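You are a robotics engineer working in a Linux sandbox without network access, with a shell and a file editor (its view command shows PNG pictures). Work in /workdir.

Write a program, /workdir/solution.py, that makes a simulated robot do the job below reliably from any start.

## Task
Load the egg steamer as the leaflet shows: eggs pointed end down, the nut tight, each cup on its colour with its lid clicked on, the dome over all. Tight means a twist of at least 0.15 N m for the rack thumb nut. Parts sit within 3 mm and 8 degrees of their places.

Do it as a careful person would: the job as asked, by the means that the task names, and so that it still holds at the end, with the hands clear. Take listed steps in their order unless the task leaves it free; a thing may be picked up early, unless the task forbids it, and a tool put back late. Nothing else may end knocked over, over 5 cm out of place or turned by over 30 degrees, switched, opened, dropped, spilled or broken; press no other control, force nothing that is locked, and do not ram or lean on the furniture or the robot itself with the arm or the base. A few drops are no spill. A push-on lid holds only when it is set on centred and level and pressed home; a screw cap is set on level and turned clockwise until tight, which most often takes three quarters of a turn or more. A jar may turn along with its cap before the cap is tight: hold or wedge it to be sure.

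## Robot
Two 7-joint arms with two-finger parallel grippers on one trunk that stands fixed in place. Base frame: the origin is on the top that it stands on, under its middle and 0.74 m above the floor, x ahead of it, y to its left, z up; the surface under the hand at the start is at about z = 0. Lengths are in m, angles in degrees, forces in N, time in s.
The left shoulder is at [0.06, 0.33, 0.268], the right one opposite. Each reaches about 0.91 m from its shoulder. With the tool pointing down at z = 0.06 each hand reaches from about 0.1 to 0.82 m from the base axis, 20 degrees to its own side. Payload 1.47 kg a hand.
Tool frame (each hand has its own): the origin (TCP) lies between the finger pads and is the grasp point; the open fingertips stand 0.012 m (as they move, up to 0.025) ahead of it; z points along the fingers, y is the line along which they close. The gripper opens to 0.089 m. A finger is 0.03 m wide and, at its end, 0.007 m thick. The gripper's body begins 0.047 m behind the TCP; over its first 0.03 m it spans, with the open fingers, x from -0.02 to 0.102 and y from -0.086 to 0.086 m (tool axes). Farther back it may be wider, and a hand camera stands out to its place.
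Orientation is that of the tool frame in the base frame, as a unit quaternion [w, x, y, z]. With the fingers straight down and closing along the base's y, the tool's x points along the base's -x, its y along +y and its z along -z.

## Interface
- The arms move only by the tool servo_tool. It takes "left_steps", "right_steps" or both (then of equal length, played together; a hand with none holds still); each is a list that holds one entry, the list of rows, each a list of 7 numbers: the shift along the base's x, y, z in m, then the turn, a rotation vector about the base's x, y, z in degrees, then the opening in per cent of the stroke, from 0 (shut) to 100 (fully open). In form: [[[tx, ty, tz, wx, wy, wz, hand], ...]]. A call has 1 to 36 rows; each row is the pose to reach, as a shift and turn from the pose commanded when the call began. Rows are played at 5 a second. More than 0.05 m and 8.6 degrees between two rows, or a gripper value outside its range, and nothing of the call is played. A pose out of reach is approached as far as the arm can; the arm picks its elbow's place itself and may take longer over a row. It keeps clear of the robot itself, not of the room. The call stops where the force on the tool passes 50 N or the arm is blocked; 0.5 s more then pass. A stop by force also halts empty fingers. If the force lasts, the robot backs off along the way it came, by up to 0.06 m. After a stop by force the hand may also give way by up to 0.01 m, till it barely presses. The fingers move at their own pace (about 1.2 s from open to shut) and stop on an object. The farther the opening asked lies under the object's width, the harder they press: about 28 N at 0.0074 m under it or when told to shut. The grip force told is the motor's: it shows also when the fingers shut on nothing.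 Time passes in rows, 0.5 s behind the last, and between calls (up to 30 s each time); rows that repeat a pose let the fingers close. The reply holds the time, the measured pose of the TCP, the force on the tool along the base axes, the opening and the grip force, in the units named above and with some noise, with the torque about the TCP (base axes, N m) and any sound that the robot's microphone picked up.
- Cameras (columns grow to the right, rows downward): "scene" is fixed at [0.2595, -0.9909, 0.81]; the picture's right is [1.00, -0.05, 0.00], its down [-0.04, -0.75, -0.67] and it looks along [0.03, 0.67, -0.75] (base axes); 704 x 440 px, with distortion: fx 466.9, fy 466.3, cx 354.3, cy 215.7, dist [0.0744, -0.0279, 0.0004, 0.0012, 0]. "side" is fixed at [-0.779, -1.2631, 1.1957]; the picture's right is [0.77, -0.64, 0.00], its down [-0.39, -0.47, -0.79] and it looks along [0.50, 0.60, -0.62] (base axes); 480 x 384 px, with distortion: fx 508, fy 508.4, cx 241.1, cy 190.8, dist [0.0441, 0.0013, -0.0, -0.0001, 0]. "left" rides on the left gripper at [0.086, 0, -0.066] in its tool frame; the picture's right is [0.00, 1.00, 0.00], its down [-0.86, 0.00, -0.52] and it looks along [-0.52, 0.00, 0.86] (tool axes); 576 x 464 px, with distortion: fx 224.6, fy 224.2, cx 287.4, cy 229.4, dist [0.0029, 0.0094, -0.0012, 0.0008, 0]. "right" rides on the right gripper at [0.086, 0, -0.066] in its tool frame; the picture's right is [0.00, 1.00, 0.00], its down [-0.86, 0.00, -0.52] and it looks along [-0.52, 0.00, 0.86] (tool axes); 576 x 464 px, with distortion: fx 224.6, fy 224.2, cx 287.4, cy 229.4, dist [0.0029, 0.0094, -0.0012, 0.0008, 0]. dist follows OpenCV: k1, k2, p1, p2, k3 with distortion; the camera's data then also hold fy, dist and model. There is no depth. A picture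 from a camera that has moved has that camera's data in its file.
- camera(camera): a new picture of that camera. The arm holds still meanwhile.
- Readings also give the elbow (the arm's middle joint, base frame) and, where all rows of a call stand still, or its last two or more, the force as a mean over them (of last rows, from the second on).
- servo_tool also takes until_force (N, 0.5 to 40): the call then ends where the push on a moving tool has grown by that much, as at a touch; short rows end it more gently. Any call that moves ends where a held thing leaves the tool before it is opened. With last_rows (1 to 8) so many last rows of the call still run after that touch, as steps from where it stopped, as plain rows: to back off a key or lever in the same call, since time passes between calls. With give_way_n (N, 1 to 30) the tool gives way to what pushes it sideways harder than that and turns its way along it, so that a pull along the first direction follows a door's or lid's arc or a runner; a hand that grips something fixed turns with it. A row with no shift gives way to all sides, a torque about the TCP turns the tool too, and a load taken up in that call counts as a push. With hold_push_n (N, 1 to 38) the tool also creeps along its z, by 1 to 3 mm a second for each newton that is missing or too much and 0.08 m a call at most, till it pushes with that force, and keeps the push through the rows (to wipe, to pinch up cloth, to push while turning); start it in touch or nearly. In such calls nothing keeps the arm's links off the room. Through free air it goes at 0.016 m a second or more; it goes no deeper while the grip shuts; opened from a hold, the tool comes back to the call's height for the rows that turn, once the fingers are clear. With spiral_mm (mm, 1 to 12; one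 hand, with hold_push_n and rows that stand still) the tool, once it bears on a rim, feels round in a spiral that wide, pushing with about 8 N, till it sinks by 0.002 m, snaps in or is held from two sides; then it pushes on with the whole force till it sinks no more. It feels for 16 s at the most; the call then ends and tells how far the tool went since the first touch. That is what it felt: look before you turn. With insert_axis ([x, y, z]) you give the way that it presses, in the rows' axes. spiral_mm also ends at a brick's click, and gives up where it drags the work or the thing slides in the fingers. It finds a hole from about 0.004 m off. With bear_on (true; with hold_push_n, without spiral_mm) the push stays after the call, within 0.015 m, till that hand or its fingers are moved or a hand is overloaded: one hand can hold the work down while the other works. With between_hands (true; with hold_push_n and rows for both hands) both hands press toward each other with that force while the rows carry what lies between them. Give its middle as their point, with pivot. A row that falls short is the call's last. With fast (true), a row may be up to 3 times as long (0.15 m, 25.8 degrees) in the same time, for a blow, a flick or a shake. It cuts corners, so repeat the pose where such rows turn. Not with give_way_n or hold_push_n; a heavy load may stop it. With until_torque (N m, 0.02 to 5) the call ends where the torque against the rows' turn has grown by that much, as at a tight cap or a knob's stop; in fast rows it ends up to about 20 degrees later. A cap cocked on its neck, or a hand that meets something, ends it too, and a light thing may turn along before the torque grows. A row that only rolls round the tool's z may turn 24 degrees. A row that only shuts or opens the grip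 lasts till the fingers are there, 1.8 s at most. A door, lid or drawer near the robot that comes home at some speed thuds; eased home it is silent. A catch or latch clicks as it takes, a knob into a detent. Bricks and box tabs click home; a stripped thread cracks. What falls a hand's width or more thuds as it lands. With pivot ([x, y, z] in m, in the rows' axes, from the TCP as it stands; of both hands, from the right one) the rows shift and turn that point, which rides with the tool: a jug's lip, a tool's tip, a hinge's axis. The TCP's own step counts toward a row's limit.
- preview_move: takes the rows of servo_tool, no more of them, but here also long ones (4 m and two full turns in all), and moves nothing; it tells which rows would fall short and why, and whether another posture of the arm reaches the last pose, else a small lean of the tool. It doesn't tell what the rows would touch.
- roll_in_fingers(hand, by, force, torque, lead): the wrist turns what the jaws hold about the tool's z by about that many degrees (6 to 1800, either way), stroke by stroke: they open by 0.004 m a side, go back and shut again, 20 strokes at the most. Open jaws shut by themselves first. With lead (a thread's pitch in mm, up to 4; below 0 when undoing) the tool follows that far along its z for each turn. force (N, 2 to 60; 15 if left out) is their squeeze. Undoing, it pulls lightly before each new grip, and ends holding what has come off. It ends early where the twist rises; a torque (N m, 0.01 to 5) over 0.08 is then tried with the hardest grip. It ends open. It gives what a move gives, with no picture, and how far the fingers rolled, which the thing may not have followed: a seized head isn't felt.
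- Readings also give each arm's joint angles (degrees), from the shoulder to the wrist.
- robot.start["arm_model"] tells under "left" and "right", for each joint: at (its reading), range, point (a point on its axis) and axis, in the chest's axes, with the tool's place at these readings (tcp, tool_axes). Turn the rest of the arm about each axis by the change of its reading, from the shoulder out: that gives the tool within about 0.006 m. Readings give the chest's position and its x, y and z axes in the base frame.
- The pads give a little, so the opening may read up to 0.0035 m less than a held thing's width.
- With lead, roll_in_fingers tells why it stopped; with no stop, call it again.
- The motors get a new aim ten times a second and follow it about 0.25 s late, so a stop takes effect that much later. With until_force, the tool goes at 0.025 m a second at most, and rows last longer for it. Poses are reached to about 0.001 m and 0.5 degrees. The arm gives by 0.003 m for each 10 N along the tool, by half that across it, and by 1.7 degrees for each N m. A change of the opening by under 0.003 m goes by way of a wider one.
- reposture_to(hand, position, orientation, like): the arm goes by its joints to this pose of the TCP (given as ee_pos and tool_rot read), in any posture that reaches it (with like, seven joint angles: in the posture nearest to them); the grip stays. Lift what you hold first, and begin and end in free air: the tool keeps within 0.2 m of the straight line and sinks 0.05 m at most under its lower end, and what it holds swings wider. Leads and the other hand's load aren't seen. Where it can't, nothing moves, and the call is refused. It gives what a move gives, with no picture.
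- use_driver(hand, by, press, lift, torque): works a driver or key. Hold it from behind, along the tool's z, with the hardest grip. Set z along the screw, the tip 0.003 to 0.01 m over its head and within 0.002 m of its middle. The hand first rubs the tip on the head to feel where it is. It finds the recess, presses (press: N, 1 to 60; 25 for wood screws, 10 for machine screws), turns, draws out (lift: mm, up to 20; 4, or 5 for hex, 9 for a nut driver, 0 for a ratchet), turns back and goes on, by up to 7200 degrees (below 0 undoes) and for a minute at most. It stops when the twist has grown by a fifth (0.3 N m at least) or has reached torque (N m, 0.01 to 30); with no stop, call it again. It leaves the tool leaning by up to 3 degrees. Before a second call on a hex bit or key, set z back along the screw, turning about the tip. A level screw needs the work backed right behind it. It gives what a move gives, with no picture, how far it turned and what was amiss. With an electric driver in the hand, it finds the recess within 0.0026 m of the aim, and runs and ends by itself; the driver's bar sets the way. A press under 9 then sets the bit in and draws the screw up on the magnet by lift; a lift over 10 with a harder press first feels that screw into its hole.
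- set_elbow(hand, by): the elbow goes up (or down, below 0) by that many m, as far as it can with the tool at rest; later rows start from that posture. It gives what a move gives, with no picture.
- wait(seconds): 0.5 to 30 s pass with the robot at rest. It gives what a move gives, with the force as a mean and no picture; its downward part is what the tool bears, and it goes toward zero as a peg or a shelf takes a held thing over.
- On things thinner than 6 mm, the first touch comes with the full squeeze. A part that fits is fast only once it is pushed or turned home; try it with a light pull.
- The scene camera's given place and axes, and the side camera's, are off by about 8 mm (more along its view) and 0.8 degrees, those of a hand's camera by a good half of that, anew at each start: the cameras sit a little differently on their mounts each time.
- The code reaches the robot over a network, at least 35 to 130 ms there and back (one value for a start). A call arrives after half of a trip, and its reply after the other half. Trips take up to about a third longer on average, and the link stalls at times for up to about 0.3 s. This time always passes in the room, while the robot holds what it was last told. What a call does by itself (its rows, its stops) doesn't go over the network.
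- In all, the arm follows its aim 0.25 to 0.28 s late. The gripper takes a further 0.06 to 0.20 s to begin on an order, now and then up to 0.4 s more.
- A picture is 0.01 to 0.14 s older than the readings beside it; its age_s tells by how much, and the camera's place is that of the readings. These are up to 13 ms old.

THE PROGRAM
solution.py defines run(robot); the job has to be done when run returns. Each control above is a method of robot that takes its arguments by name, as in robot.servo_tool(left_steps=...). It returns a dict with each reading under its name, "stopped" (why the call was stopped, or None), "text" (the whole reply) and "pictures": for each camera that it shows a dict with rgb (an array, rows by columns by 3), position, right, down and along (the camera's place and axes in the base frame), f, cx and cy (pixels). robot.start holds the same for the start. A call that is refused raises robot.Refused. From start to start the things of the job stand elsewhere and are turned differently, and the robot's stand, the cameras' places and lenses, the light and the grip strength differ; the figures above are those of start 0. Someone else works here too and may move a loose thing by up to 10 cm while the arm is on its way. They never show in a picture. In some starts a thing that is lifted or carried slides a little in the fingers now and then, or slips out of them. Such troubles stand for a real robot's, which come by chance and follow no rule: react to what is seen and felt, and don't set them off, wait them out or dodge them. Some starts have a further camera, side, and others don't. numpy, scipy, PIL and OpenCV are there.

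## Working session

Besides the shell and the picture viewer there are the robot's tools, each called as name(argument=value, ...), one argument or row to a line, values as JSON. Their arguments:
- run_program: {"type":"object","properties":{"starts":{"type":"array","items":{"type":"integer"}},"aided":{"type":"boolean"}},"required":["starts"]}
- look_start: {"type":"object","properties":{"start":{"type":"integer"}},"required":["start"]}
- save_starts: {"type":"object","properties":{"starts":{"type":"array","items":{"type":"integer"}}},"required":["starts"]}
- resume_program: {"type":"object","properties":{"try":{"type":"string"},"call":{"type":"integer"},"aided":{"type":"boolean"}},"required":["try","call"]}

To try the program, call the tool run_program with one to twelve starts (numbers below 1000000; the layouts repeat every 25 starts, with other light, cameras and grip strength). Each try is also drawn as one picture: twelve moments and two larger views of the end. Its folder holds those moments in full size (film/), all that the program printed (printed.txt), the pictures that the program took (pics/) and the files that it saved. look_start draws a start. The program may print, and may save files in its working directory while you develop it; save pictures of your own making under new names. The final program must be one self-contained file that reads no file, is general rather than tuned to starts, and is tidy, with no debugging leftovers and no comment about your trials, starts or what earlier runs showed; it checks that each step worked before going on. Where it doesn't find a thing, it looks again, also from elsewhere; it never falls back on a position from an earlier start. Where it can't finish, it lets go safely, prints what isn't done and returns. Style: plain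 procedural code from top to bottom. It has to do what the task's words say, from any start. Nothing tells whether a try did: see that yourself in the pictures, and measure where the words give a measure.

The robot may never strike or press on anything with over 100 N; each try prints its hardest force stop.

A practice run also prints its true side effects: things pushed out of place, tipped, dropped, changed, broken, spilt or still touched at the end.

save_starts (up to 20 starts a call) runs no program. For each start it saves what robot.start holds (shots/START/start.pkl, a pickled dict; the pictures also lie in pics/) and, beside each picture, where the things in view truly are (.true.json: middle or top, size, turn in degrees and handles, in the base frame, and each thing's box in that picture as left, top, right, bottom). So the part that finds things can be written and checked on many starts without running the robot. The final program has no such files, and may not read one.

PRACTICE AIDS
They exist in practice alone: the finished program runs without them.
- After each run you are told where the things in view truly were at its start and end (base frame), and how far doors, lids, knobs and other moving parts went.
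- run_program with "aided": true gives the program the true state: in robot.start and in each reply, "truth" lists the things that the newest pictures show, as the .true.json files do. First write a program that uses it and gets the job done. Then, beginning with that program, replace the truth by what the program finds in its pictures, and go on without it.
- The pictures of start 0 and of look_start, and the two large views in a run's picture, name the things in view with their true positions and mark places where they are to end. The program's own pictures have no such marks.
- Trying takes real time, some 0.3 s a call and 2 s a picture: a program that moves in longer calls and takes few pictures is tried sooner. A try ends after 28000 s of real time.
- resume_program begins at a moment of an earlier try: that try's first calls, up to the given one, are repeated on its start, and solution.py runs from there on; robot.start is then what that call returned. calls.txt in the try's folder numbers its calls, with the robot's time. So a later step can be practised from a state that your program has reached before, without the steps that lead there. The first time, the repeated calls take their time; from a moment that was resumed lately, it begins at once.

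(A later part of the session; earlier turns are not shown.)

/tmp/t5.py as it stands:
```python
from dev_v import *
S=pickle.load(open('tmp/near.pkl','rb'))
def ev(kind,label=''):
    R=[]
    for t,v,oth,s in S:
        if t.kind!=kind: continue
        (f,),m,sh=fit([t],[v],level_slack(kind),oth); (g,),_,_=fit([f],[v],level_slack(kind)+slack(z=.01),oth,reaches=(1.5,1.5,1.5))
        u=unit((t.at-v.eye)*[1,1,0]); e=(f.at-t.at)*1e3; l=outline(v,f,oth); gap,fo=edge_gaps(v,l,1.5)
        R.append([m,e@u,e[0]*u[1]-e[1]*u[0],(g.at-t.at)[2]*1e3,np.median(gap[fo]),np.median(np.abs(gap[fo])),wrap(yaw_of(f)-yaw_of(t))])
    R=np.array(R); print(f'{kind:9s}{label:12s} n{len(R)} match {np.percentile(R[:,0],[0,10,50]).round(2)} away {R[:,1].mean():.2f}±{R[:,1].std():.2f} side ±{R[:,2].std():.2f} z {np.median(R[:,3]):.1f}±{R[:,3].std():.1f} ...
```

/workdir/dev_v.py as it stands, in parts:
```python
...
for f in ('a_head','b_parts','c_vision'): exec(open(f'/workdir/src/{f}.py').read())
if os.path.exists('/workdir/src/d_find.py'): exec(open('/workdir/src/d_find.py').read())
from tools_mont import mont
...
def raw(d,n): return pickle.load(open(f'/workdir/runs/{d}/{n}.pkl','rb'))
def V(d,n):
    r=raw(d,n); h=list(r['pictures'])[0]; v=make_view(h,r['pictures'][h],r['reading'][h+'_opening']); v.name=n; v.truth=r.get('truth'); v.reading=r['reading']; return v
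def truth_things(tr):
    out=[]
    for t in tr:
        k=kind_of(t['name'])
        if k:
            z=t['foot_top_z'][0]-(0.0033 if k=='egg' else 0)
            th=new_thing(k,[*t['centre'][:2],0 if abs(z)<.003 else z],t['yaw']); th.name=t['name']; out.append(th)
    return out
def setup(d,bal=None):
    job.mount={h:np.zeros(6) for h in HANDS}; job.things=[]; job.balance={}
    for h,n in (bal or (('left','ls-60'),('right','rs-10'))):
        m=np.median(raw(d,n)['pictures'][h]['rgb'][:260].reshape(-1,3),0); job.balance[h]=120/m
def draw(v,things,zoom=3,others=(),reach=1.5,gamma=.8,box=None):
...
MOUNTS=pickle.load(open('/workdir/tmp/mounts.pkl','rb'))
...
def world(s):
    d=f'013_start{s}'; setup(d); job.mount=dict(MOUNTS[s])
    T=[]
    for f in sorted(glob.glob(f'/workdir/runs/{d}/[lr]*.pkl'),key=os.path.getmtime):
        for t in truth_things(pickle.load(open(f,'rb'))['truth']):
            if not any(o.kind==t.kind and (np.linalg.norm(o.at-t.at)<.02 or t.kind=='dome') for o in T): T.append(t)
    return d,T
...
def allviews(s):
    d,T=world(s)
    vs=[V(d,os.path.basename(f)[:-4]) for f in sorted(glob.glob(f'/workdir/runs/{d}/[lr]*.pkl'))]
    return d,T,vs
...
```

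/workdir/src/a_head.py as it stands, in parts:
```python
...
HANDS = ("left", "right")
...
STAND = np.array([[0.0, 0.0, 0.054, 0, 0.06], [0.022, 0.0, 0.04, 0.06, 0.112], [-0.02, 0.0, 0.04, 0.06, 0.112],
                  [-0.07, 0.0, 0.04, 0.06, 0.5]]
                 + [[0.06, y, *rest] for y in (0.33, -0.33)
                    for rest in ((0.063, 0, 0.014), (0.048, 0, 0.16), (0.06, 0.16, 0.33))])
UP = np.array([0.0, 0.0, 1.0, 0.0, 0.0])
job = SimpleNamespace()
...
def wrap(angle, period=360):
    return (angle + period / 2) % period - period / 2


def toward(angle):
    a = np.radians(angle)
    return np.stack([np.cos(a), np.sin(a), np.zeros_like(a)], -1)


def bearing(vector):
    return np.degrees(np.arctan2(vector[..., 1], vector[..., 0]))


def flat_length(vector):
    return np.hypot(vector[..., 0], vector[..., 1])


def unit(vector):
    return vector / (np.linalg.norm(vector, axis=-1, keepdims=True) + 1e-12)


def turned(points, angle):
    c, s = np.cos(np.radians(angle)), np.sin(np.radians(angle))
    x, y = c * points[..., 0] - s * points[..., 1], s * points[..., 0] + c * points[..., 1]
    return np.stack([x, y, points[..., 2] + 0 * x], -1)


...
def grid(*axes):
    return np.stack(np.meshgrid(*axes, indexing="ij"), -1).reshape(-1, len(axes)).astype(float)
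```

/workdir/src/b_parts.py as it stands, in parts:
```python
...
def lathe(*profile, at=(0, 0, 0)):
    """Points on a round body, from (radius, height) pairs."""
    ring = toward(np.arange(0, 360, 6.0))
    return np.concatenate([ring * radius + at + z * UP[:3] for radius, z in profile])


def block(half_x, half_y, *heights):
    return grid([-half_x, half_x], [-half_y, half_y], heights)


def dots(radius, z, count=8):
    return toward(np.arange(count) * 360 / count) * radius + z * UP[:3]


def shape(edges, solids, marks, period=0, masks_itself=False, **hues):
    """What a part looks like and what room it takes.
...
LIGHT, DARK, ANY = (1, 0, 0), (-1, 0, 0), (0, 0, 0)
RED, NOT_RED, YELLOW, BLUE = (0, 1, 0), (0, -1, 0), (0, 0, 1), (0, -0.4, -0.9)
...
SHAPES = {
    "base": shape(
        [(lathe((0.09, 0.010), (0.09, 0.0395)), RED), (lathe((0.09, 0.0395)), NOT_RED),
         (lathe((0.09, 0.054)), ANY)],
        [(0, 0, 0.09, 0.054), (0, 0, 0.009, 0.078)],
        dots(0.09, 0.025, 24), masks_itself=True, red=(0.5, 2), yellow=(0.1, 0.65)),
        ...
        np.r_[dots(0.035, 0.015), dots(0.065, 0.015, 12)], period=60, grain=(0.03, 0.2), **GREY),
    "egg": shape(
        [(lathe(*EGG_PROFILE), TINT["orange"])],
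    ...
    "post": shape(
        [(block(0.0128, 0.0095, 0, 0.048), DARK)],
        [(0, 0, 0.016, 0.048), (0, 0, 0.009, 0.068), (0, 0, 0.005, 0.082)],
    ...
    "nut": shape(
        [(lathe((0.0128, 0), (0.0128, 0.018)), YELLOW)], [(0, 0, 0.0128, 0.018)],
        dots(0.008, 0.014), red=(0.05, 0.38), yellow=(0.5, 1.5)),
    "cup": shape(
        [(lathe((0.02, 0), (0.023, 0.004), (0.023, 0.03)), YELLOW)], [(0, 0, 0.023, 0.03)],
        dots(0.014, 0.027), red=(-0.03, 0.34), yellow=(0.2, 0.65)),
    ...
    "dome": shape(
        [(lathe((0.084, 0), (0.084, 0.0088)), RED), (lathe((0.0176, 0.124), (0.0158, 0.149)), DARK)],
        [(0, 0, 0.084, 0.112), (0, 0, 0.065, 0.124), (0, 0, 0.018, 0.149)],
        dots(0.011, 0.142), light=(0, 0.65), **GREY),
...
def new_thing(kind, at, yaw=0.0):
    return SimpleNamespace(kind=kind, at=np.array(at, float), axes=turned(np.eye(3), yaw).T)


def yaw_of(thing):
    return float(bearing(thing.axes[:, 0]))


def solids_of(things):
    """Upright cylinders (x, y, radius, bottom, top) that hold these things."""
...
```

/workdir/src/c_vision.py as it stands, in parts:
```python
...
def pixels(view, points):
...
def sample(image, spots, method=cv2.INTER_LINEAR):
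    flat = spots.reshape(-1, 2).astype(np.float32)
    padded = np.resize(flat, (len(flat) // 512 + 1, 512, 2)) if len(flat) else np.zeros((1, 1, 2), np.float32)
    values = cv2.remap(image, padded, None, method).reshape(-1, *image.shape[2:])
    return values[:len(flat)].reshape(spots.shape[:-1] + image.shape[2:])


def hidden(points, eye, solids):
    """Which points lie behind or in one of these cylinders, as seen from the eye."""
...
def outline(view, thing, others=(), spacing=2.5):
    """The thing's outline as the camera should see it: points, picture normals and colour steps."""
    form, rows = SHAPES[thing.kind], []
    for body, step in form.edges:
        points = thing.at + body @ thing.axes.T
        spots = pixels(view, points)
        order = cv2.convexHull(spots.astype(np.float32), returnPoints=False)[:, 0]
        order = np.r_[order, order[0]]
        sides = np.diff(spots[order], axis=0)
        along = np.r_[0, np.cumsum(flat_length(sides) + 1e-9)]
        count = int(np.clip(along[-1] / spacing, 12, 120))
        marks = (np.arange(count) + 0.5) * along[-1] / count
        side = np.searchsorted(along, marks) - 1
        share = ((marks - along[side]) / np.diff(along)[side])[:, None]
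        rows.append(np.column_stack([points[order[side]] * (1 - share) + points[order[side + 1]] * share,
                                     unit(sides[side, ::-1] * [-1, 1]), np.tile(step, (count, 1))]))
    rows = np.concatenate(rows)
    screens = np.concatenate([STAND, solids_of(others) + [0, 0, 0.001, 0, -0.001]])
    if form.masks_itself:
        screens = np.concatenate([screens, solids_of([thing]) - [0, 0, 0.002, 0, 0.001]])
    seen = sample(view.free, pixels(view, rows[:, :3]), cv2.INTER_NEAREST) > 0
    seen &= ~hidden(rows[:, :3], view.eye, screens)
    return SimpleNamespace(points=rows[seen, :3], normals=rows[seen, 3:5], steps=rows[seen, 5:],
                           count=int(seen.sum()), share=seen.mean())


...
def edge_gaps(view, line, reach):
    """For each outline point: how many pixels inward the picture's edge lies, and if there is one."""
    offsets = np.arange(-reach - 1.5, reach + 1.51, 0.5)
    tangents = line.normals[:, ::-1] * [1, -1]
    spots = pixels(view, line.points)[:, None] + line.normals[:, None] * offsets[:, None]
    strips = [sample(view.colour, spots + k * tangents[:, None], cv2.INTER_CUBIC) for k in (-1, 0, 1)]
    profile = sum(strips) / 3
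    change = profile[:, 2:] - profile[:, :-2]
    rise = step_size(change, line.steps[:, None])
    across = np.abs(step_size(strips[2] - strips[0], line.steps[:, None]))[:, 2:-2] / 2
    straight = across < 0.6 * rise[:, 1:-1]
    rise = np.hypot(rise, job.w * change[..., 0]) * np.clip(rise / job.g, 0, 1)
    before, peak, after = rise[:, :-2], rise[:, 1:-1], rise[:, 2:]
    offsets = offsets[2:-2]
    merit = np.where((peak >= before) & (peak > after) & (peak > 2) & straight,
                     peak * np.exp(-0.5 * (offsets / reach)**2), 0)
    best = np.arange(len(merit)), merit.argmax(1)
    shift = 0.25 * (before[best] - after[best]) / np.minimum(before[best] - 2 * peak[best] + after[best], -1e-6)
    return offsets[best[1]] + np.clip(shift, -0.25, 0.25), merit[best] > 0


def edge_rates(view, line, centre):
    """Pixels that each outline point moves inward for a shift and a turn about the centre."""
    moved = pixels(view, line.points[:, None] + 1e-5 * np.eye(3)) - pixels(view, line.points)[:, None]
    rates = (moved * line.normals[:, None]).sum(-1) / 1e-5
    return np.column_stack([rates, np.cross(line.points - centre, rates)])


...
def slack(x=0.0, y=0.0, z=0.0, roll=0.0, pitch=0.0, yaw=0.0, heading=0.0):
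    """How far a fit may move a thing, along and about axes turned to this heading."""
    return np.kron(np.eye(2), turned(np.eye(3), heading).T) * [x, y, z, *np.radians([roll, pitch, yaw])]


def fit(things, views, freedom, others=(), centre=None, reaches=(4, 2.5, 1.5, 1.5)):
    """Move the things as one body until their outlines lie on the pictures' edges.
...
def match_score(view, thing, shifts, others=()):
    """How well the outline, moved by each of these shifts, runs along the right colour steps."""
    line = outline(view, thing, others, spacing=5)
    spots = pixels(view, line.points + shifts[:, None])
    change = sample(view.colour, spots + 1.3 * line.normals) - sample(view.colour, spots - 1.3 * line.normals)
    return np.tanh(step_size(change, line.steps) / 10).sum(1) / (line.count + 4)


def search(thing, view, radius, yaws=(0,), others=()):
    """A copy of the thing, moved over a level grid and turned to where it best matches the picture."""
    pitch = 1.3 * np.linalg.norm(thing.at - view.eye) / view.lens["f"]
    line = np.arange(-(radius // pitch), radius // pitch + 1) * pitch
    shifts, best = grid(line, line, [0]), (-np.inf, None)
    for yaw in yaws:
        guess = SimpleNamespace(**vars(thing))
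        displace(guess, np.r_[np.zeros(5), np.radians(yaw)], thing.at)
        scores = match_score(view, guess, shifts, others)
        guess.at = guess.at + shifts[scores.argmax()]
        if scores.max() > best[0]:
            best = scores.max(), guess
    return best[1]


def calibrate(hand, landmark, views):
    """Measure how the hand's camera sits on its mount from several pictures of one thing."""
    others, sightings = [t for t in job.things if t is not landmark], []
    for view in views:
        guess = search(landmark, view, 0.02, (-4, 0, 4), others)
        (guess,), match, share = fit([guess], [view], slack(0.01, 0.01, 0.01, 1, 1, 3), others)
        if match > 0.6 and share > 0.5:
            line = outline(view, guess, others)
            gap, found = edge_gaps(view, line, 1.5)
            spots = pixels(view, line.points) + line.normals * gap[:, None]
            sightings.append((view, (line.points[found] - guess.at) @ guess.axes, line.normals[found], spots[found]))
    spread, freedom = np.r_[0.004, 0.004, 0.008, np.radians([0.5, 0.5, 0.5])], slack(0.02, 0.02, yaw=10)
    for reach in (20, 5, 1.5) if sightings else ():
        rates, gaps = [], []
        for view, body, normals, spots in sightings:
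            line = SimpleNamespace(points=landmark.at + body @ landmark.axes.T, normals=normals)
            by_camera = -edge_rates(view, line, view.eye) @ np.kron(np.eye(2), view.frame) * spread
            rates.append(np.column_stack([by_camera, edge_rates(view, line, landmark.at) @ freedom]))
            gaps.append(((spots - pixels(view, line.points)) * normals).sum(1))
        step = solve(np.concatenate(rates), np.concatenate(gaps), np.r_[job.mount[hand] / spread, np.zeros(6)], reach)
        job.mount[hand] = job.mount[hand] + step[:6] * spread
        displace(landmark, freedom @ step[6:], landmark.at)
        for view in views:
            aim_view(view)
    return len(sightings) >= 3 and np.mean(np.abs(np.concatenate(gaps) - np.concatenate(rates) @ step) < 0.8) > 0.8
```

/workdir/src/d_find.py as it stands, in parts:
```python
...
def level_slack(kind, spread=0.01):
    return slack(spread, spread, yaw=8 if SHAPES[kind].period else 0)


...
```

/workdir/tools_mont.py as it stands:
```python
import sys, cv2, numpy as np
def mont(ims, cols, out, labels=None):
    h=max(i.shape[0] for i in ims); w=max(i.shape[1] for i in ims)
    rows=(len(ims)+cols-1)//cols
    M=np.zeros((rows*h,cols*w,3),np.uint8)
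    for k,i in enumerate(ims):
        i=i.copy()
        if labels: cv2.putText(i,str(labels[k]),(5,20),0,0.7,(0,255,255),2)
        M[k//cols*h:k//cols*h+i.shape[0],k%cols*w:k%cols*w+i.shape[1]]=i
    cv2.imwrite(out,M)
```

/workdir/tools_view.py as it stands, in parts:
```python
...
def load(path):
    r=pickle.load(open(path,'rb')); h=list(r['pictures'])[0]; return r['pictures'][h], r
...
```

```bash
cd /workdir; ls runs/007_start0 runs/008_start0 runs/009_start0 runs/010_start0 runs/011_start0 runs/012_start0 | tr '\n' ' '; python3 - <<'E'
s=open('src/b_parts.py').read()
s=s.replace("[(lathe((0.0128, 0), (0.0128, 0.018)), YELLOW)]","[(lathe((0.0124, 0), (0.0124, 0.0172)), YELLOW), (lathe((0.0124, 0.0172)), (0.5, 0, 0.85))]")
s=s.replace("block(0.0128, 0.0095, 0, 0.048)","block(0.0128, 0.0091, 0, 0.0475)")
s=s.replace("[(lathe((0.084, 0), (0.084, 0.0088)), RED), (lathe((0.0176, 0.124), (0.0158, 0.149)), DARK)]","[(lathe((0.085, 0), (0.085, 0.0082)), (-0.4, 0.9, 0)), (lathe((0.0178, 0.1238), (0.0153, 0.148)), DARK)]").replace("(0, 0, 0.084, 0.112)","(0, 0, 0.085, 0.112)")
open('src/b_parts.py','w').write(s)
E
cat >> dev_v.py <<'E'
def world0():
    d='007_start0'; setup(d,(('left','Ler0'),('right','Rer0')))
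    T=truth_things(raw(d,'Ler0')['truth'])
    t=[t for t in T if t.kind=='egg rack'][0]
    for h in HANDS:
        vs=[V(d,os.path.basename(f)[:-4]) for f in sorted(glob.glob(f'/workdir/runs/{d}/{h[0].upper()}*.pkl'))]
        vs=[v for v in vs if outline(v,t).share>.7][:12]
        calibrate(h,SimpleNamespace(**vars(t)),vs)
E
python3 - <<'E'
from dev_v import *
world0(); print(job.mount); pickle.dump((job.mount,job.balance),open('tmp/w0.pkl','wb'))
d='007_start0'
def multi(kind,names,at,yaw=0):
    vs=[V(d,n) for n in names]; t=search(new_thing(kind,at,yaw),vs[0],.01); (t,),m,_=fit([t],vs,level_slack(kind)); out=''
    for v in vs:
        (f,),m1,_=fit([t],[v],level_slack(kind)); (g,),_,_=fit([f],[v],level_slack(kind)+slack(z=.01)); u=unit((t.at-v.eye)*[1,1,0]); e=(f.at-t.at)*1e3
        out+=f' [{m1:.2f} away {e@u:.2f} side {e[0]*u[1]-e[1]*u[0]:.2f} z {g.at[2]*1e3:.1f} el {np.degrees(np.arctan2(v.eye[2],flat_length(v.eye-t.at))):.0f}]'
    print(kind,t.at,round(m,2),out)
for e in ([(lathe((.02,0),(.023,.004),(.023,.03)),YELLOW)],[(lathe((.0191,0),(.0217,.004),(.023,.0302)),YELLOW)],[(lathe((.021,0),(.023,.0295)),YELLOW)]):
    SHAPES['cup'].edges=e; multi('cup',[f'Rcu{k}' for k in range(4)],[.236,-.449,0])
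multi('nut',['Lnu0','Lnu1','Lpo0'],[.203,.199,0]); multi('lid',[f'Rli{k}' for k in range(3)],[.246,-.61,0]); multi('post',[f'Lpo{k}' for k in range(4)],[.123,.2,0],-76)
multi('dome',[f'Rdo{k}' for k in range(4)],[.457,-.43,0]); multi('egg',[f'Leg{k}' for k in range(4)],[.221,.01,0]); multi('cup rack',[f'Lcr{k}' for k in range(4)],[.36,.268,0],-119)
E
```

```text
runs/007_start0: Lcr0.pkl Lcr1.pkl Lcr2.pkl Lcr3.pkl Lcr4.pkl Lcr5.pkl Lcr6.pkl Lcr7.pkl Lcr8.pkl Lcr9.pkl Leg0.pkl Leg1.pkl Leg2.pkl Leg3.pkl Ler0.pkl Ler1.pkl Ler2.pkl Ler3.pkl Ler4.pkl Ler5.pkl Ler6.pkl Lfi0.pkl Lfi100.pkl Lfi25.pkl Lfi50.pkl Lfi75.pkl Lnu0.pkl Lnu1.pkl Lpo0.pkl Lpo1.pkl Lpo2.pkl Lpo3.pkl Rba0.pkl Rba1.pkl Rba10.pkl Rba2.pkl Rba3.pkl Rba4.pkl Rba5.pkl Rba6.pkl Rba7.pkl Rba8.pkl Rba9.pkl Rcu0.pkl Rcu1.pkl Rcu2.pkl Rcu3.pkl Rdo0.pkl Rdo1.pkl Rdo2.pkl Rdo3.pkl Rer0.pkl Rer1.pkl Rer2.pkl Rer3.pkl Rer4.pkl Rer5.pkl Rli0.pkl Rli1.pkl Rli2.pkl calls.txt film film.png pics printed.txt solution.py  runs/008_start0: calls.txt egg0_over.pkl egg0_post.pkl egg0_pre.pkl egg1_over.pkl egg1_post.pkl egg1_pre.pkl egg2_over.pkl egg2_post.pkl egg2_pre.pkl egg3_over.pkl egg3_post.pkl egg3_pre.pkl egg4_over.pkl egg4_post.pkl egg4_pre.pkl egg5_over.pkl egg5_post.pkl egg5_pre.pkl film film.png log.txt pics post_over.pkl post_post.pkl post_pre.pkl printed.txt rack_held.pkl rack_over.pkl rack_post.pkl rack_pre.pkl solution.py  runs/009_start0: calls.txt cup rack_over.pkl cup rack_post.pkl cup rack_pre.pkl film film.png log.txt nut_held.pkl nut_on.pkl nut_on2.pkl pics printed.txt solution.py thumb_over.pkl thumb_post.pkl thumb_pre.pkl  runs/010_start0: calls.txt film film.png log.txt nut_roll0.pkl nut_roll1.pkl nut_roll2.pkl pics printed.txt solution.py  runs/011_start0: calls.txt cup0_over.pkl cup0_post.pkl cup1_over.pkl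 cup1_post.pkl cup2_over.pkl cup2_post.pkl egg bite0_pre.pkl egg bite1_pre.pkl egg bite2_pre.pkl egg bite3_pre.pkl film film.png log.txt nut_done.pkl nut_own.pkl nut_roll0.pkl pics printed.txt solution.py  runs/012_start0: calls.txt dom_pre.pkl dome_done.pkl dome_held.pkl film film.png lid0_over.pkl lid0_post.pkl lid0_pre.pkl lid0_touch.pkl lid1_over.pkl lid1_post.pkl lid1_post2.pkl lid1_pre.pkl lid1_touch.pkl lid2_over.pkl lid2_post.pkl lid2_pre.pkl lid2_touch.pkl log.txt pics printed.txt solution.py ste_over.pkl ste_post.pkl {'left': array([ 0.0025, -0.0006,  0.0116, -0.0042,  0.0065,  0.0056]), 'right': array([ 0.0049,  0.0045, -0.0074,  0.0007, -0.0055,  0.0013])}
cup [ 0.2352 -0.4488  0.    ] 0.68  [0.84 away 0.32 side 0.11 z 0.2 el 63] [0.69 away -0.96 side 0.02 z -0.9 el 40] [0.77 away -0.16 side 0.17 z 0.5 el 54] [0.68 away -0.35 side 0.07 z 0.6 el 36]
cup [ 0.2353 -0.4489  0.    ] 0.66  [0.87 away -1.06 side 0.28 z -0.6 el 63] [0.78 away -1.78 side 0.04 z -0.3 el 40] [0.73 away -0.90 side 0.02 z 1.7 el 54] [0.69 away -1.25 side -0.09 z 0.7 el 36]
cup [ 0.2355 -0.4491  0.    ] 0.76  [0.91 away -0.33 side 0.14 z -0.3 el 63] [0.78 away 0.11 side -0.17 z 1.1 el 40] [0.74 away -0.19 side -0.46 z 1.6 el 54] [0.64 away 0.45 side -0.33 z 1.5 el 36]
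nut [0.2023 0.1995 0.    ] 0.78  [0.89 away -0.11 side 0.34 z 1.2 el 50] [0.83 away 0.80 side -0.33 z 1.5 el 38] [0.93 away 0.06 side 0.02 z 0.4 el 51]
lid [ 0.2628 -0.6068  0.    ] 0.88  [0.78 away 0.04 side -0.32 z 0.4 el 59] [0.82 away -0.24 side -0.07 z -0.4 el 39] [0.92 away -0.07 side 0.07 z -0.4 el 36]
post [0.1217 0.1994 0.    ] 0.79  [0.79 away 0.71 side 0.09 z -0.6 el 53] [0.79 away 0.25 side 0.15 z -0.1 el 44] [0.75 away 0.65 side -0.38 z -0.5 el 45] [0.76 away 0.17 side -0.02 z -0.6 el 53]
dome [ 0.4566 -0.4297  0.    ] 0.64  [0.60 away -0.77 side 0.32 z -0.2 el 69] [0.69 away 0.45 side 0.26 z -1.3 el 48] [0.70 away -0.25 side -0.02 z 0.1 el 69] [0.60 away 0.12 side 0.25 z -0.3 el 61]
egg [0.2207 0.0097 0.    ] 0.77  [0.93 away 0.20 side 0.10 z 0.9 el 64] [0.87 away 0.80 side -0.05 z 0.1 el 43] [0.61 away 0.64 side -0.12 z -0.1 el 35] [0.69 away 0.26 side 0.09 z 0.3 el 46]
cup rack [0.3595 0.2679 0.    ] 0.83  [0.90 away 0.53 side 0.33 z 0.6 el 60] [0.91 away 0.16 side 0.18 z 0.5 el 60] [0.78 away 0.11 side -0.10 z 0.6 el 60] [0.82 away 0.08 side -0.33 z 0.6 el 79]
```

```bash
cd /workdir; python3 - <<'E'
s=open('src/b_parts.py').read()
s=s.replace("lathe((0.02, 0), (0.023, 0.004), (0.023, 0.03))","lathe((0.021, 0), (0.023, 0.0297))")
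open('src/b_parts.py','w').write(s)
E
python3 - <<'E'
from dev_v import *
job.mount,job.balance=pickle.load(open('tmp/w0.pkl','rb')); job.things=[]
ims=[];L=[]
for d,n in (('008_start0','rack_over'),('008_start0','rack_post'),('008_start0','egg3_over'),('008_start0','egg4_post'),('008_start0','post_over'),('008_start0','post_post'),('009_start0','cup rack_over'),('009_start0','thumb_over'),('011_start0','cup2_over'),('011_start0','cup2_post'),('012_start0','lid2_over'),('012_start0','ste_over')):
    v=V(d,n); T=truth_things(v.truth); base=[t for t in T if t.kind=='base'][0]
    T=[t for t in T if flat_length(t.at-base.at)<.1]
    ims.append(draw(v,T,box=430)); L.append(n); print(n,[(t.kind,round(t.at[2],3)) for t in T][-4:])
mont(ims,4,'tmp/m.png',L)
E
```

```text
rack_over [('base', np.float64(0.0)), ('egg rack', np.float64(0.084))]
rack_post [('base', np.float64(0.0)), ('egg rack', np.float64(0.04))]
egg3_over [('egg', np.float64(0.069)), ('egg', np.float64(0.041)), ('egg', np.float64(0.041)), ('egg', np.float64(0.041))]
egg4_post [('egg', np.float64(0.041)), ('egg', np.float64(0.041)), ('egg', np.float64(0.041)), ('egg', np.float64(0.041))]
post_over [('egg', np.float64(0.041)), ('egg', np.float64(0.041)), ('egg', np.float64(0.041)), ('post', np.float64(0.086))]
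post_post [('egg', np.float64(0.041)), ('egg', np.float64(0.041)), ('egg', np.float64(0.041)), ('post', np.float64(0.06))]
cup rack_over [('egg', np.float64(0.041)), ('egg', np.float64(0.041)), ('post', np.float64(0.06)), ('cup rack', np.float64(0.147))]
thumb_over [('egg', np.float64(0.041)), ('post', np.float64(0.06)), ('cup rack', np.float64(0.108)), ('nut', np.float64(0.153))]
cup2_over [('cup rack', np.float64(0.106)), ('cup', np.float64(0.147)), ('cup', np.float64(0.11)), ('nut', np.float64(0.128))]
cup2_post [('cup rack', np.float64(0.108)), ('cup', np.float64(0.112)), ('cup', np.float64(0.111)), ('nut', np.float64(0.128))]
lid2_over [('base', np.float64(0.0))]
ste_over [('base', np.float64(0.0)), ('dome', np.float64(0.076))]
```

View /workdir/tmp/m.png

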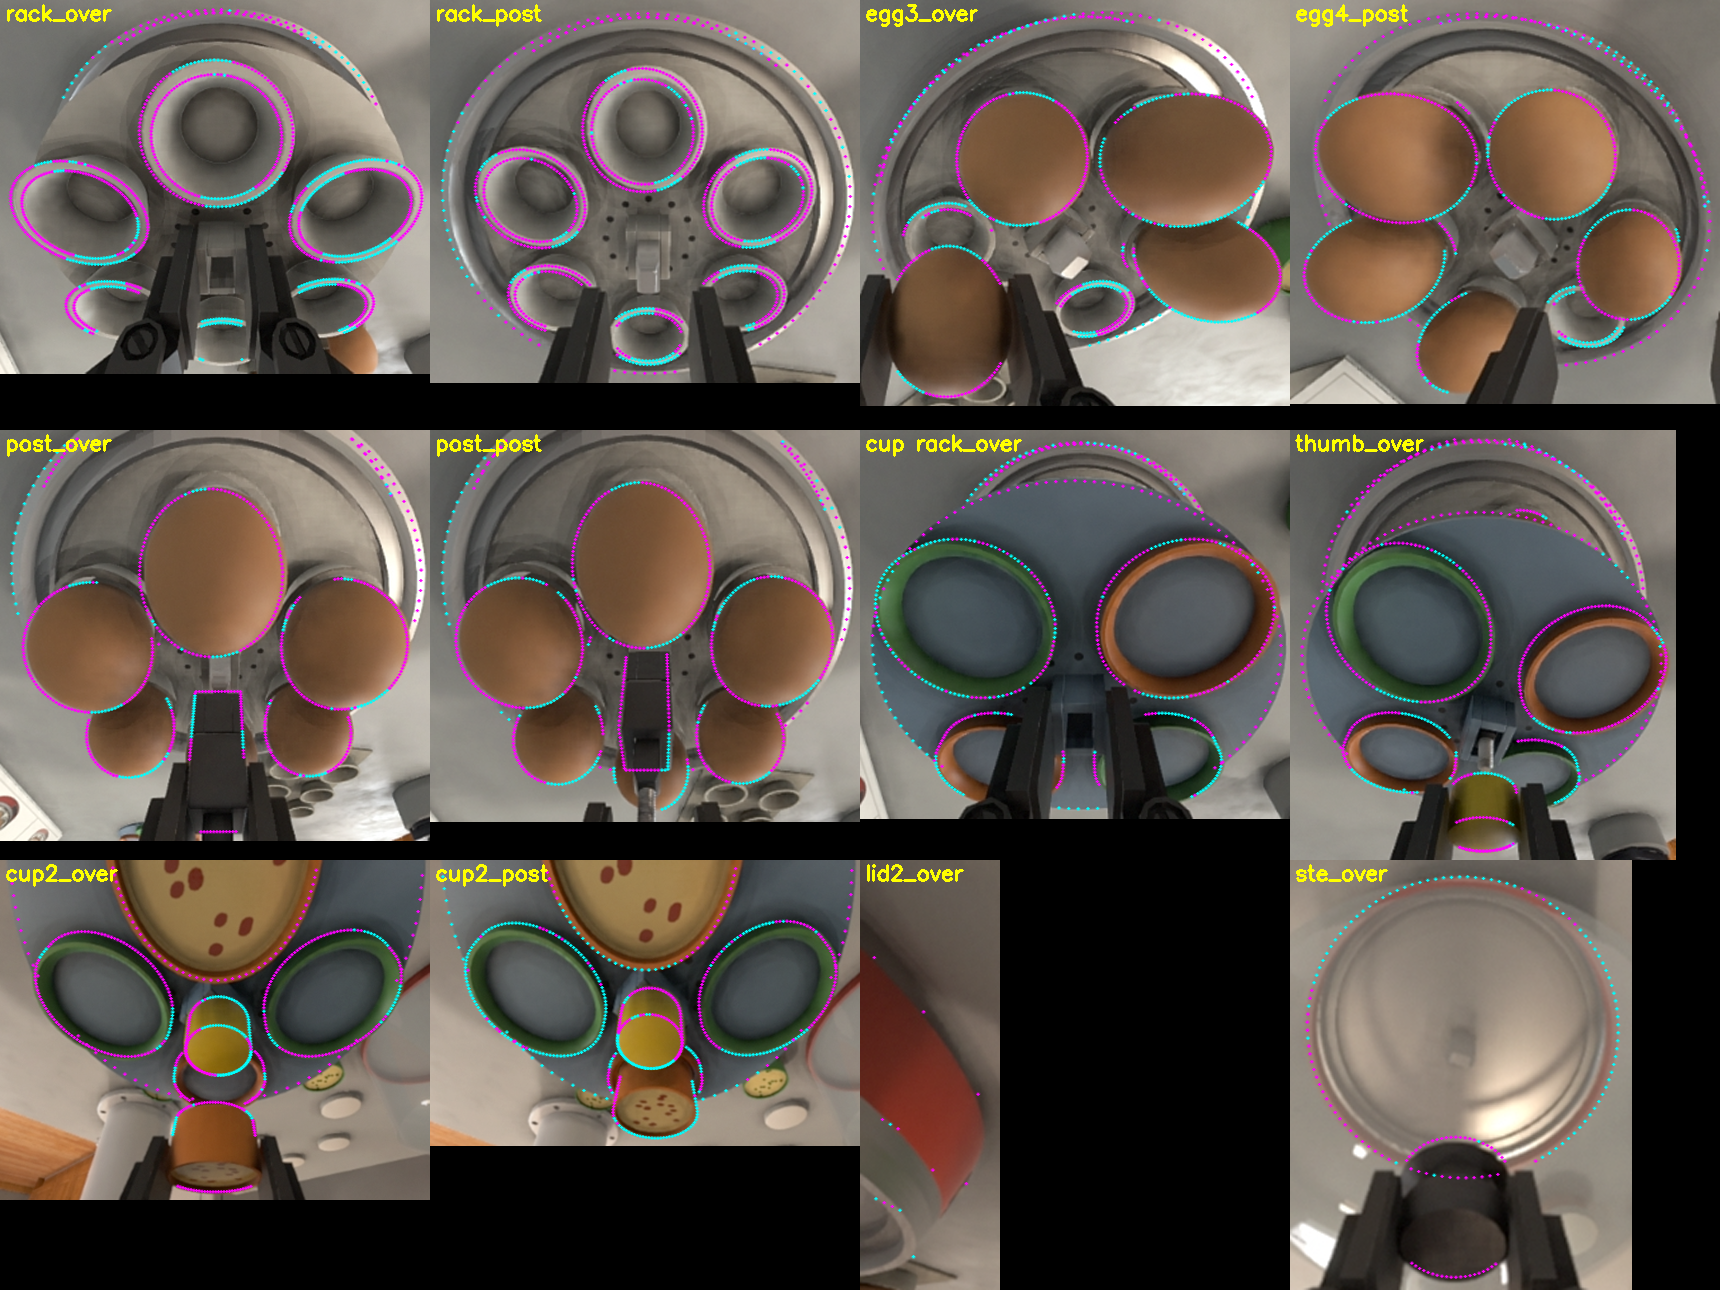

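```bash
cd /workdir; python3 - <<'E'
s=open('src/c_vision.py').read()
s=s.replace('''    rise = np.hypot(rise, job.w * change[..., 0]) * np.clip(rise / job.g, 0, 1)
''','''    rise = np.hypot(rise, 0.5 * change[..., 0]) * np.clip(rise / 2, 0, 1)
''')
s=s.replace('''    """The thing's outline as the camera should see it: points, picture normals and colour steps."""
''','''    """The thing's outline as the camera should see it: points, inward normals and colour steps.

    The normals are one pixel long, and longer where a pixel covers less than 0.8 mm.
    """
''')
s=s.replace('''    return SimpleNamespace(points=rows[seen, :3], normals=rows[seen, 3:5], steps=rows[seen, 5:],
''','''    stretch = np.clip(0.0008 * view.lens["f"] / np.linalg.norm(rows[seen, :3] - view.eye, axis=1), 1, 2.5)
    return SimpleNamespace(points=rows[seen, :3], normals=rows[seen, 3:5] * stretch[:, None], steps=rows[seen, 5:],
''')
s=s.replace("rates = (moved * line.normals[:, None]).sum(-1) / 1e-5","rates = (moved * line.normals[:, None]).sum(-1) / (line.normals**2).sum(1, keepdims=True) / 1e-5")
s=s.replace("gaps.append(((spots - pixels(view, line.points)) * normals).sum(1))","gaps.append(((spots - pixels(view, line.points)) * normals).sum(1) / (normals**2).sum(1))")
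s=s.replace('''def search(thing, view, radius, yaws=(0,), others=()):
    """A copy of the thing, moved over a level grid and turned to where it best matches the picture."""
    pitch = 1.3 * np.linalg.norm(thing.at - view.eye) / view.lens["f"]
    line = np.arange(-(radius // pitch), radius // pitch + 1) * pitch
    shifts, best = grid(line, line, [0]), (-np.inf, None)
''','''def search(thing, view, radius, yaws=(0,), others=(), plane=np.eye(3)[:2]):
    """A copy of the thing, moved over a grid in a plane and turned to where it best matches the picture."""
    pitch = max(0.001, 1.3 * np.linalg.norm(thing.at - view.eye) / view.lens["f"])
    line = np.arange(-(radius // pitch), radius // pitch + 1) * pitch
    shifts, best = grid(line, line) @ plane, (-np.inf, None)
''')
open('src/c_vision.py','w').write(s)
s=open('src/b_parts.py').read()
s=s.replace('''    "egg": shape(''','''    "hub": shape([(block(0.013, 0.0095, 0.02), LIGHT), (block(0.0085, 0.005, 0.016), DARK)], [(0, 0, 0.016, 0.02)], None),
    "egg": shape(''')
open('src/b_parts.py','w').write(s)
s=open('src/d_find.py').read()
s+='''
def settle_hub(rack, views):
    """Turn the egg rack by sixths until its oblong hub lies as the pictures show it."""
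    options = [new_thing("hub", rack.at, yaw_of(rack) + turn) for turn in (0, 60, 120)]
    scores = [sum(match_score(view, hub, np.zeros((1, 3)))[0] / np.linalg.norm(view.eye - hub.at)**2 for view in views)
              for hub in options]
    rack.axes = options[int(np.argmax(scores))].axes


def wall_redness(thing, view, radius, heights, count):
    """Redness at each bearing round an upright wall, and whether the camera sees the wall there."""
    points = thing.at + np.stack([dots(radius, z, count) for z in heights])
    screens = np.concatenate([STAND, solids_of([t for t in job.things if t is not thing])])
    spots = pixels(view, points)
    seen = sample(view.free, spots, cv2.INTER_NEAREST).all(0) & ~hidden(points[0], view.eye, screens)
    seen &= (unit(view.eye - points[0]) * dots(1, 0, count)).sum(1) > 0.25
    return sample(view.hues["red"], spots).mean(0), seen


def cup_colour(cup, views):
    walls = [wall_redness(cup, view, 0.022, (0.012, 0.02), 24) for view in views]
    redness = np.concatenate([red[seen] for red, seen in walls])
    if len(redness) >= 3:
        return "orange" if np.median(redness) > 0.08 else "green"
    return None


def panel_bearing(base, view):
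    """Which way the base's control panel faces, if this picture shows the whole of it."""
    red, seen = wall_redness(base, view, 0.09, (0.022, 0.027, 0.032), 720)
    around = (np.arange(720)[:, None] + np.arange(-52, 53)) % 720
    away = np.abs(np.arange(-52, 53))
    contrast = red[around][:, away > 42].mean(1) - red[around][:, (away > 26) & (away < 36)].mean(1)
    ends = red[around][:, away > 39].mean(1) - red[around][:, (away > 26) & (away < 39)].mean(1)
    best = np.argmax(ends * seen[around].all(1))
    if seen[around[best]].all() and contrast[best] > 0.35 and red[around[best]][away < 36].mean() < 0.25:
        left, right = np.gradient(red)[around[best]][[range(5, 22), range(83, 100)]] * [[-1], [1]]
        shift = [(np.maximum(side, 0)**2 @ np.arange(-8, 9)) / (np.maximum(side, 0)**2).sum() for side in (left, right)]
        return (best + np.mean(shift)) / 2
    return None


def fit_held(thing, view, others=()):
    """Where the picture shows a thing in the fingers, which let it slide and swing only in their own plane."""
    heading = bearing(view.tool[:, 1]) + 90
    guess = search(thing, view, 0.008, plane=np.array([toward(heading), UP[:3]]))
    freedom = slack(0.004, 0.001, 0.004, 0.5, 2, 2 if SHAPES[thing.kind].period else 0, heading)
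    (guess,), match, _ = fit([guess], [view], freedom, others, centre=view.tcp + 0.015 * view.tool[:, 2])
    return guess, match

'''
open('src/d_find.py','w').write(s)
E
python3 - <<'E'
from dev_v import *
for s in MOUNTS:
    d,T,vs=allviews(s); job.things=T
    t=[t for t in T if t.kind=='egg rack'][0]; r=new_thing('egg rack',t.at,yaw_of(t)+60); job.things=T
    (r,),_,_=fit([r],[v for v in vs if v.name[1]=='c' and v.name!='lcr'],level_slack('egg rack'))
    sc=[round(sum(match_score(v,new_thing('hub',r.at,yaw_of(r)+a),np.zeros((1,3)))[0] for v in vs if v.name[:2]=='lc' and v.name!='lcr'),2) for a in (0,60,120)]
    settle_hub(r,vs); b=[t for t in T if t.kind=='base'][0]; y0=yaw_of(b)
    (f,),m,_=fit([b],vs,level_slack('base'),[o for o in T if o is not b]); e=(f.at-b.at)*1e3; b.at=f.at
    print(s,sc,round(wrap(yaw_of(r)-yaw_of(t),180),1),e.round(1),round(m,2),[(v.name,round(float(wrap(p+90-y0)),1)) for v in vs if (p:=panel_bearing(b,v)) is not None],[cup_colour(c,vs)[0]+c.name[0] for c in T if c.kind=='cup'])
job.mount,job.balance=pickle.load(open('tmp/w0.pkl','rb')); job.things=[]
rng=np.random.default_rng(0)
for d in ('008_start0','009_start0','011_start0','012_start0'):
  for f in sorted(glob.glob(f'runs/{d}/*_over.pkl')+glob.glob(f'runs/{d}/*_held.pkl')):
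    v=V(d,os.path.basename(f)[:-4]); T=truth_things(v.truth)
    held=min(T,key=lambda t:np.linalg.norm(t.at+[0,0,SHAPES[t.kind].solids[:,3].max()*.7]-v.tcp-v.tool[:,2]*.015))
    if flat_length(held.at-v.tcp)>.04: print(v.name,'not listed'); continue
    h=bearing(v.tool[:,1])+90; R=[]
    for k in range(3):
        g=SimpleNamespace(**vars(held)); g.at=held.at+turned(np.array([rng.uniform(-.003,.003),rng.uniform(-.0007,.0007),rng.uniform(-.005,.005)]),h)
        f,m=fit_held(g,v); R.append(np.r_[turned(f.at-held.at,-h)*1e3,np.degrees(turned(f.axes[:,2],-h)[:2]),wrap(yaw_of(f)-yaw_of(held)),m])
    print(f'{v.name:14s}{held.kind:9s}',np.mean(R,0).round(2),np.ptp(R,axis=0).round(2)[[0,2,3]])
E
```

```text
2 [np.float64(0.8), np.float64(0.76), np.float64(3.01)] -0.0 [-0.1 -0.2  0. ] 0.57 [] ['gg', 'oo', 'gg', 'oo']
3 [np.float64(0.74), np.float64(0.73), np.float64(3.12)] -0.0 [-1.  -0.3  0. ] 0.54 [] ['gg', 'oo', 'gg', 'oo']
4 [np.float64(0.66), np.float64(0.72), np.float64(3.12)] -0.5 [ 0.1 -0.4  0. ] 0.57 [] ['gg', 'oo', 'gg', 'oo']
5 [np.float64(0.83), np.float64(0.76), np.float64(3.23)] -0.4 [-0.3 -1.5  0. ] 0.5 [] ['gg', 'oo', 'gg', 'oo']
6 [np.float64(0.8), np.float64(0.77), np.float64(3.01)] -0.4 [ 0.2 -1.   0. ] 0.52 [] ['gg', 'oo', 'gg', 'oo']
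7 [np.float64(0.92), np.float64(0.86), np.float64(3.13)] 0.0 [-0.3 -2.   0. ] 0.45 [] ['gg', 'oo', 'gg', 'oo']
8 [np.float64(0.73), np.float64(0.68), np.float64(3.11)] -0.2 [ 0.5 -1.   0. ] 0.55 [] ['gg', 'oo', 'gg', 'oo']
9 [np.float64(0.6), np.float64(0.61), np.float64(3.09)] 0.0 [ 0.1 -0.9  0. ] 0.51 [] ['gg', 'oo', 'gg', 'oo']
10 [np.float64(0.85), np.float64(0.89), np.float64(2.92)] -0.0 [ 0.2 -1.1  0. ] 0.56 [] ['gg', 'oo', 'gg', 'oo']
11 [np.float64(0.92), np.float64(0.96), np.float64(3.03)] -0.1 [ 0.5 -1.4  0. ] 0.44 [] ['gg', 'oo', 'gg', 'oo']
15 [np.float64(1.01), np.float64(0.9), np.float64(2.98)] -0.4 [0.7 0.1 0. ] 0.53 [('lb0', -0.7)] ['gg', 'oo', 'gg', 'oo']
egg0_over     egg       [ 0.75 -0.82  0.39 -0.37  0.04 -0.    0.63] [ 9.45 14.14  2.05]
egg1_over     egg       [ 0.76  0.03 -0.8   0.25  0.04 -0.    0.92] [0.01 0.03 0.08]
egg2_over     egg       [-0.18 -0.8  -0.36  0.07 -0.01 -0.    0.88] [0.03 0.03 0.11]
egg3_over     egg       [ 0.13 -0.81  0.54 -0.15  0.06 -0.    0.92] [0.01 0.02 0.05]
egg4_over     egg       [ 0.53 -0.42 -0.73  0.22  0.02 -0.    0.92] [0.01 0.01 0.03]
egg5_over     egg       [-1.43 -0.62 -0.55  0.35  0.08 -0.    0.82] [0.   0.05 0.09]
post_over     post      [-2.4  -0.21 -1.26 -0.45 -0.07 -0.    0.65] [3.46 3.26 0.62]
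rack_held     egg rack  [-0.21 -1.21  1.35  0.38 -0.31 -0.14  0.97] [0. 0. 0.]
rack_over     egg rack  [ 0.08 -0.87 -0.08  0.15  0.05  0.19  0.9 ] [0. 0. 0.]
cup rack_over cup rack  [ 0.68 -0.9   1.13 -0.39 -0.18  0.08  0.86] [0.   0.   0.01]
nut_held      nut       [ 1.17 -0.65  0.86  0.19  0.04 -0.    0.69] [0.86 0.42 0.57]
thumb_over    nut       [ 1.52 -0.67  1.51  0.06  0.06  0.    0.67] [0.11 0.05 0.11]
cup0_over not listed
cup1_over     cup       [ 1.89 -0.51  3.71  0.17  0.04 -0.    0.9 ] [0.2  0.12 0.21]
cup2_over     cup       [ 0.53 -0.17  1.07 -0.77 -0.08  0.    0.84] [0.15 0.08 0.14]
dome_held     dome      [-0.43  0.24  0.38 -0.42 -0.12  0.    0.85] [0.01 0.02 0.01]
lid0_over     cup       [ 1.07 -0.44  1.31 -0.77  0.08 -0.    0.6 ] [0.6  0.9  0.06]
lid1_over     cup       [ 1.44 -0.56  1.42 -0.39  0.13  0.    0.48] [1.07 2.23 0.12]
lid2_over     cup       [ 1.18 -0.22  0.9  -1.    0.01  0.    0.66] [0.38 0.43 0.11]
ste_over      dome      [-0.41  0.57  1.02 -0.24 -0.18  0.    0.82] [0.02 0.01 0.01]
```

```bash
cd /workdir; cat /tmp/t5.py - > /tmp/t6.py <<'E'
S=None
for s in (10,11,15):
    d,T=world(s); job.things=T; v=V(d,'lb0'); b=[t for t in T if t.kind=='base'][0]
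    red,seen=wall_redness(b,v,.09,(.022,.027,.032),720); k=int((yaw_of(b)-90)%360*2)
    print(s,red[np.arange(k-60,k+61,5)%720].round(2),seen[np.arange(k-60,k+61,10)%720]*1)
job.mount,job.balance=pickle.load(open('tmp/w0.pkl','rb')); job.things=[]
vs=[V('007_start0',f'Rba{k}') for k in range(11)]; T=truth_things(vs[0].truth); b=[t for t in T if t.kind=='base'][0]; oth=[t for t in T if t is not b]
def tune(make,x0,step=.0006):
    def sc(x):
        SHAPES['base'].edges=make(*x); (f,),m,_=fit([b],vs,level_slack('base'),oth,reaches=(2,1.5)); R=[]
        for v in vs:
            l=outline(v,f,oth); g,fo=edge_gaps(v,l,1.5); R.append(fo*np.exp(-.5*(g/.4)**2))
        return np.concatenate(R).mean(),f
    x=np.array(x0); best=sc(x)[0]; b0=best
    for it in range(3):
        for k in range(len(x)):
            for sg in (1,-1):
                while True:
                    y=x.copy(); y[k]+=sg*step; v=sc(y)[0]
                    if v>best+.001: x,best=y,v
                    else: break
        step/=2
    f=sc(x)[1]; print(x,round(b0,3),round(best,3),(f.at-b.at)*1e3,[(round(q[1],2),round(float(flat_length(q[0][0].at-f.at))*1e3,1)) for q in [fit([f],[v],level_slack('base'),oth) for v in vs]])
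    return f
tune(lambda r,z0,z1:[(lathe((r,z0),(r,z1)),RED),(lathe((r,z1)),NOT_RED)],[.09,.010,.0395])
f=tune(lambda r,z:[(lathe((r,.04),(r,z)),ANY)],[.09,.054])
ims=[draw(v,[f],others=oth,box=420) for v in vs[::3]]; mont(ims,4,'tmp/m.png')
E
python3 - < /tmp/t6.py
```

```text
10 [0.49 0.54 0.6  0.66 0.56 0.31 0.21 0.2  0.23 0.21 0.22 0.21 0.21 0.21 0.21 0.21 0.21 0.28 0.45 0.36 0.49 0.85 0.84 0.81 0.8 ] [0 0 0 1 1 1 1 1 1 1 1 1 1]
11 [0.72 0.74 0.77 0.81 0.65 0.26 0.23 0.23 0.24 0.25 0.25 0.22 0.23 0.23 0.21 0.2  0.23 0.3  0.44 0.35 0.52 0.75 0.7  0.64 0.57] [0 1 1 1 1 1 1 1 1 1 1 1 0]
15 [0.69 0.71 0.76 0.73 0.47 0.22 0.2  0.22 0.23 0.22 0.23 0.21 0.23 0.23 0.22 0.22 0.28 0.4  0.43 0.35 0.69 0.77 0.77 0.73 0.67] [0 1 1 1 1 1 1 1 1 1 1 1 1]
[0.0897 0.011  0.0387] 0.262 0.365 [ 0.0094 -0.0081  0.    ] [(np.float64(0.47), 0.4), (np.float64(0.18), 2.1), (np.float64(0.24), 2.3), (np.float64(0.21), 1.5), (np.float64(0.62), 0.1), (np.float64(0.53), 0.7), (np.float64(0.56), 0.2), (np.float64(0.34), 3.5), (np.float64(0.41), 0.3), (np.float64(0.78), 0.2), (np.float64(0.76), 0.2)]
[0.0903 0.0546] 0.362 0.525 [-0.0388 -0.1018  0.    ] [(np.float64(0.56), 1.9), (np.float64(0.53), 0.1), (np.float64(0.63), 0.2), (np.float64(0.81), 0.4), (np.float64(0.79), 0.0), (np.float64(0.71), 0.1), (np.float64(0.65), 0.3), (np.float64(0.67), 0.1), (np.float64(0.31), 1.3), (np.float64(0.68), 0.4), (np.float64(0.63), 0.3)]
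```

View /workdir/tmp/m.png

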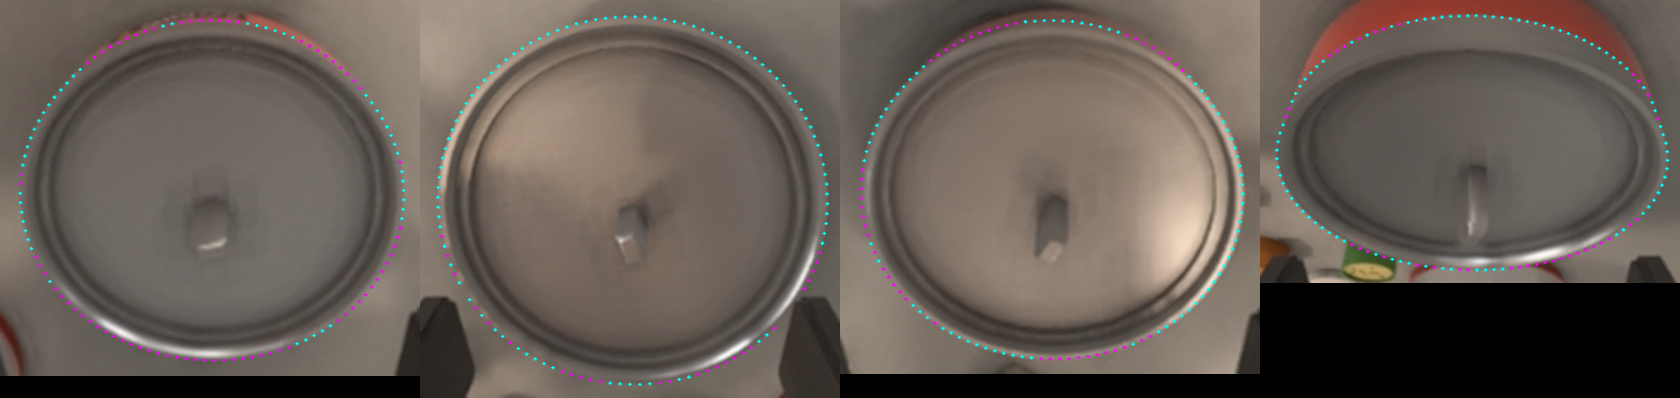

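```bash
cd /workdir; python3 - <<'E'
s=open('src/b_parts.py').read()
s=s.replace('''[(lathe((0.09, 0.010), (0.09, 0.0395)), RED), (lathe((0.09, 0.0395)), NOT_RED),
         (lathe((0.09, 0.054)), ANY)]''','''[(lathe((0.0897, 0.011), (0.0897, 0.0387)), RED), (lathe((0.0903, 0.04), (0.0903, 0.0546)), ANY)]''')
open('src/b_parts.py','w').write(s)
E
python3 - <<'E'
from dev_v import *
ims=[]
def strip(v,b):
    a=yaw_of(b)-90+np.arange(-35,35,.125); z=np.arange(.045,.005,-.00025)
    P=b.at+.0902*toward(a)[None]+z[:,None,None]*UP[:3]
    im=np.clip(sample(v.lens['rgb'].astype(np.float32),pixels(v,P),cv2.INTER_CUBIC)*1.3,0,255).astype(np.uint8)[...,::-1].copy()
    for zz in (.02,.03): im[int((.045-zz)/.00025),::6]=255
    for aa in (-20,0,20): im[::6,int((aa+35)*8)]=255
    return im
for s in (10,11,15):
    d,T=world(s); v=V(d,'lb0'); b=[t for t in T if t.kind=='base'][0]; ims.append(strip(v,b))
job.mount,job.balance=pickle.load(open('tmp/w0.pkl','rb'))
for k in (0,7,8):
    v=V('007_start0',f'Rba{k}'); b=[t for t in truth_things(v.truth) if t.kind=='base'][0]; ims.append(strip(v,b))
mont(ims,3,'tmp/m.png')
E
```

```text
(no output)
```

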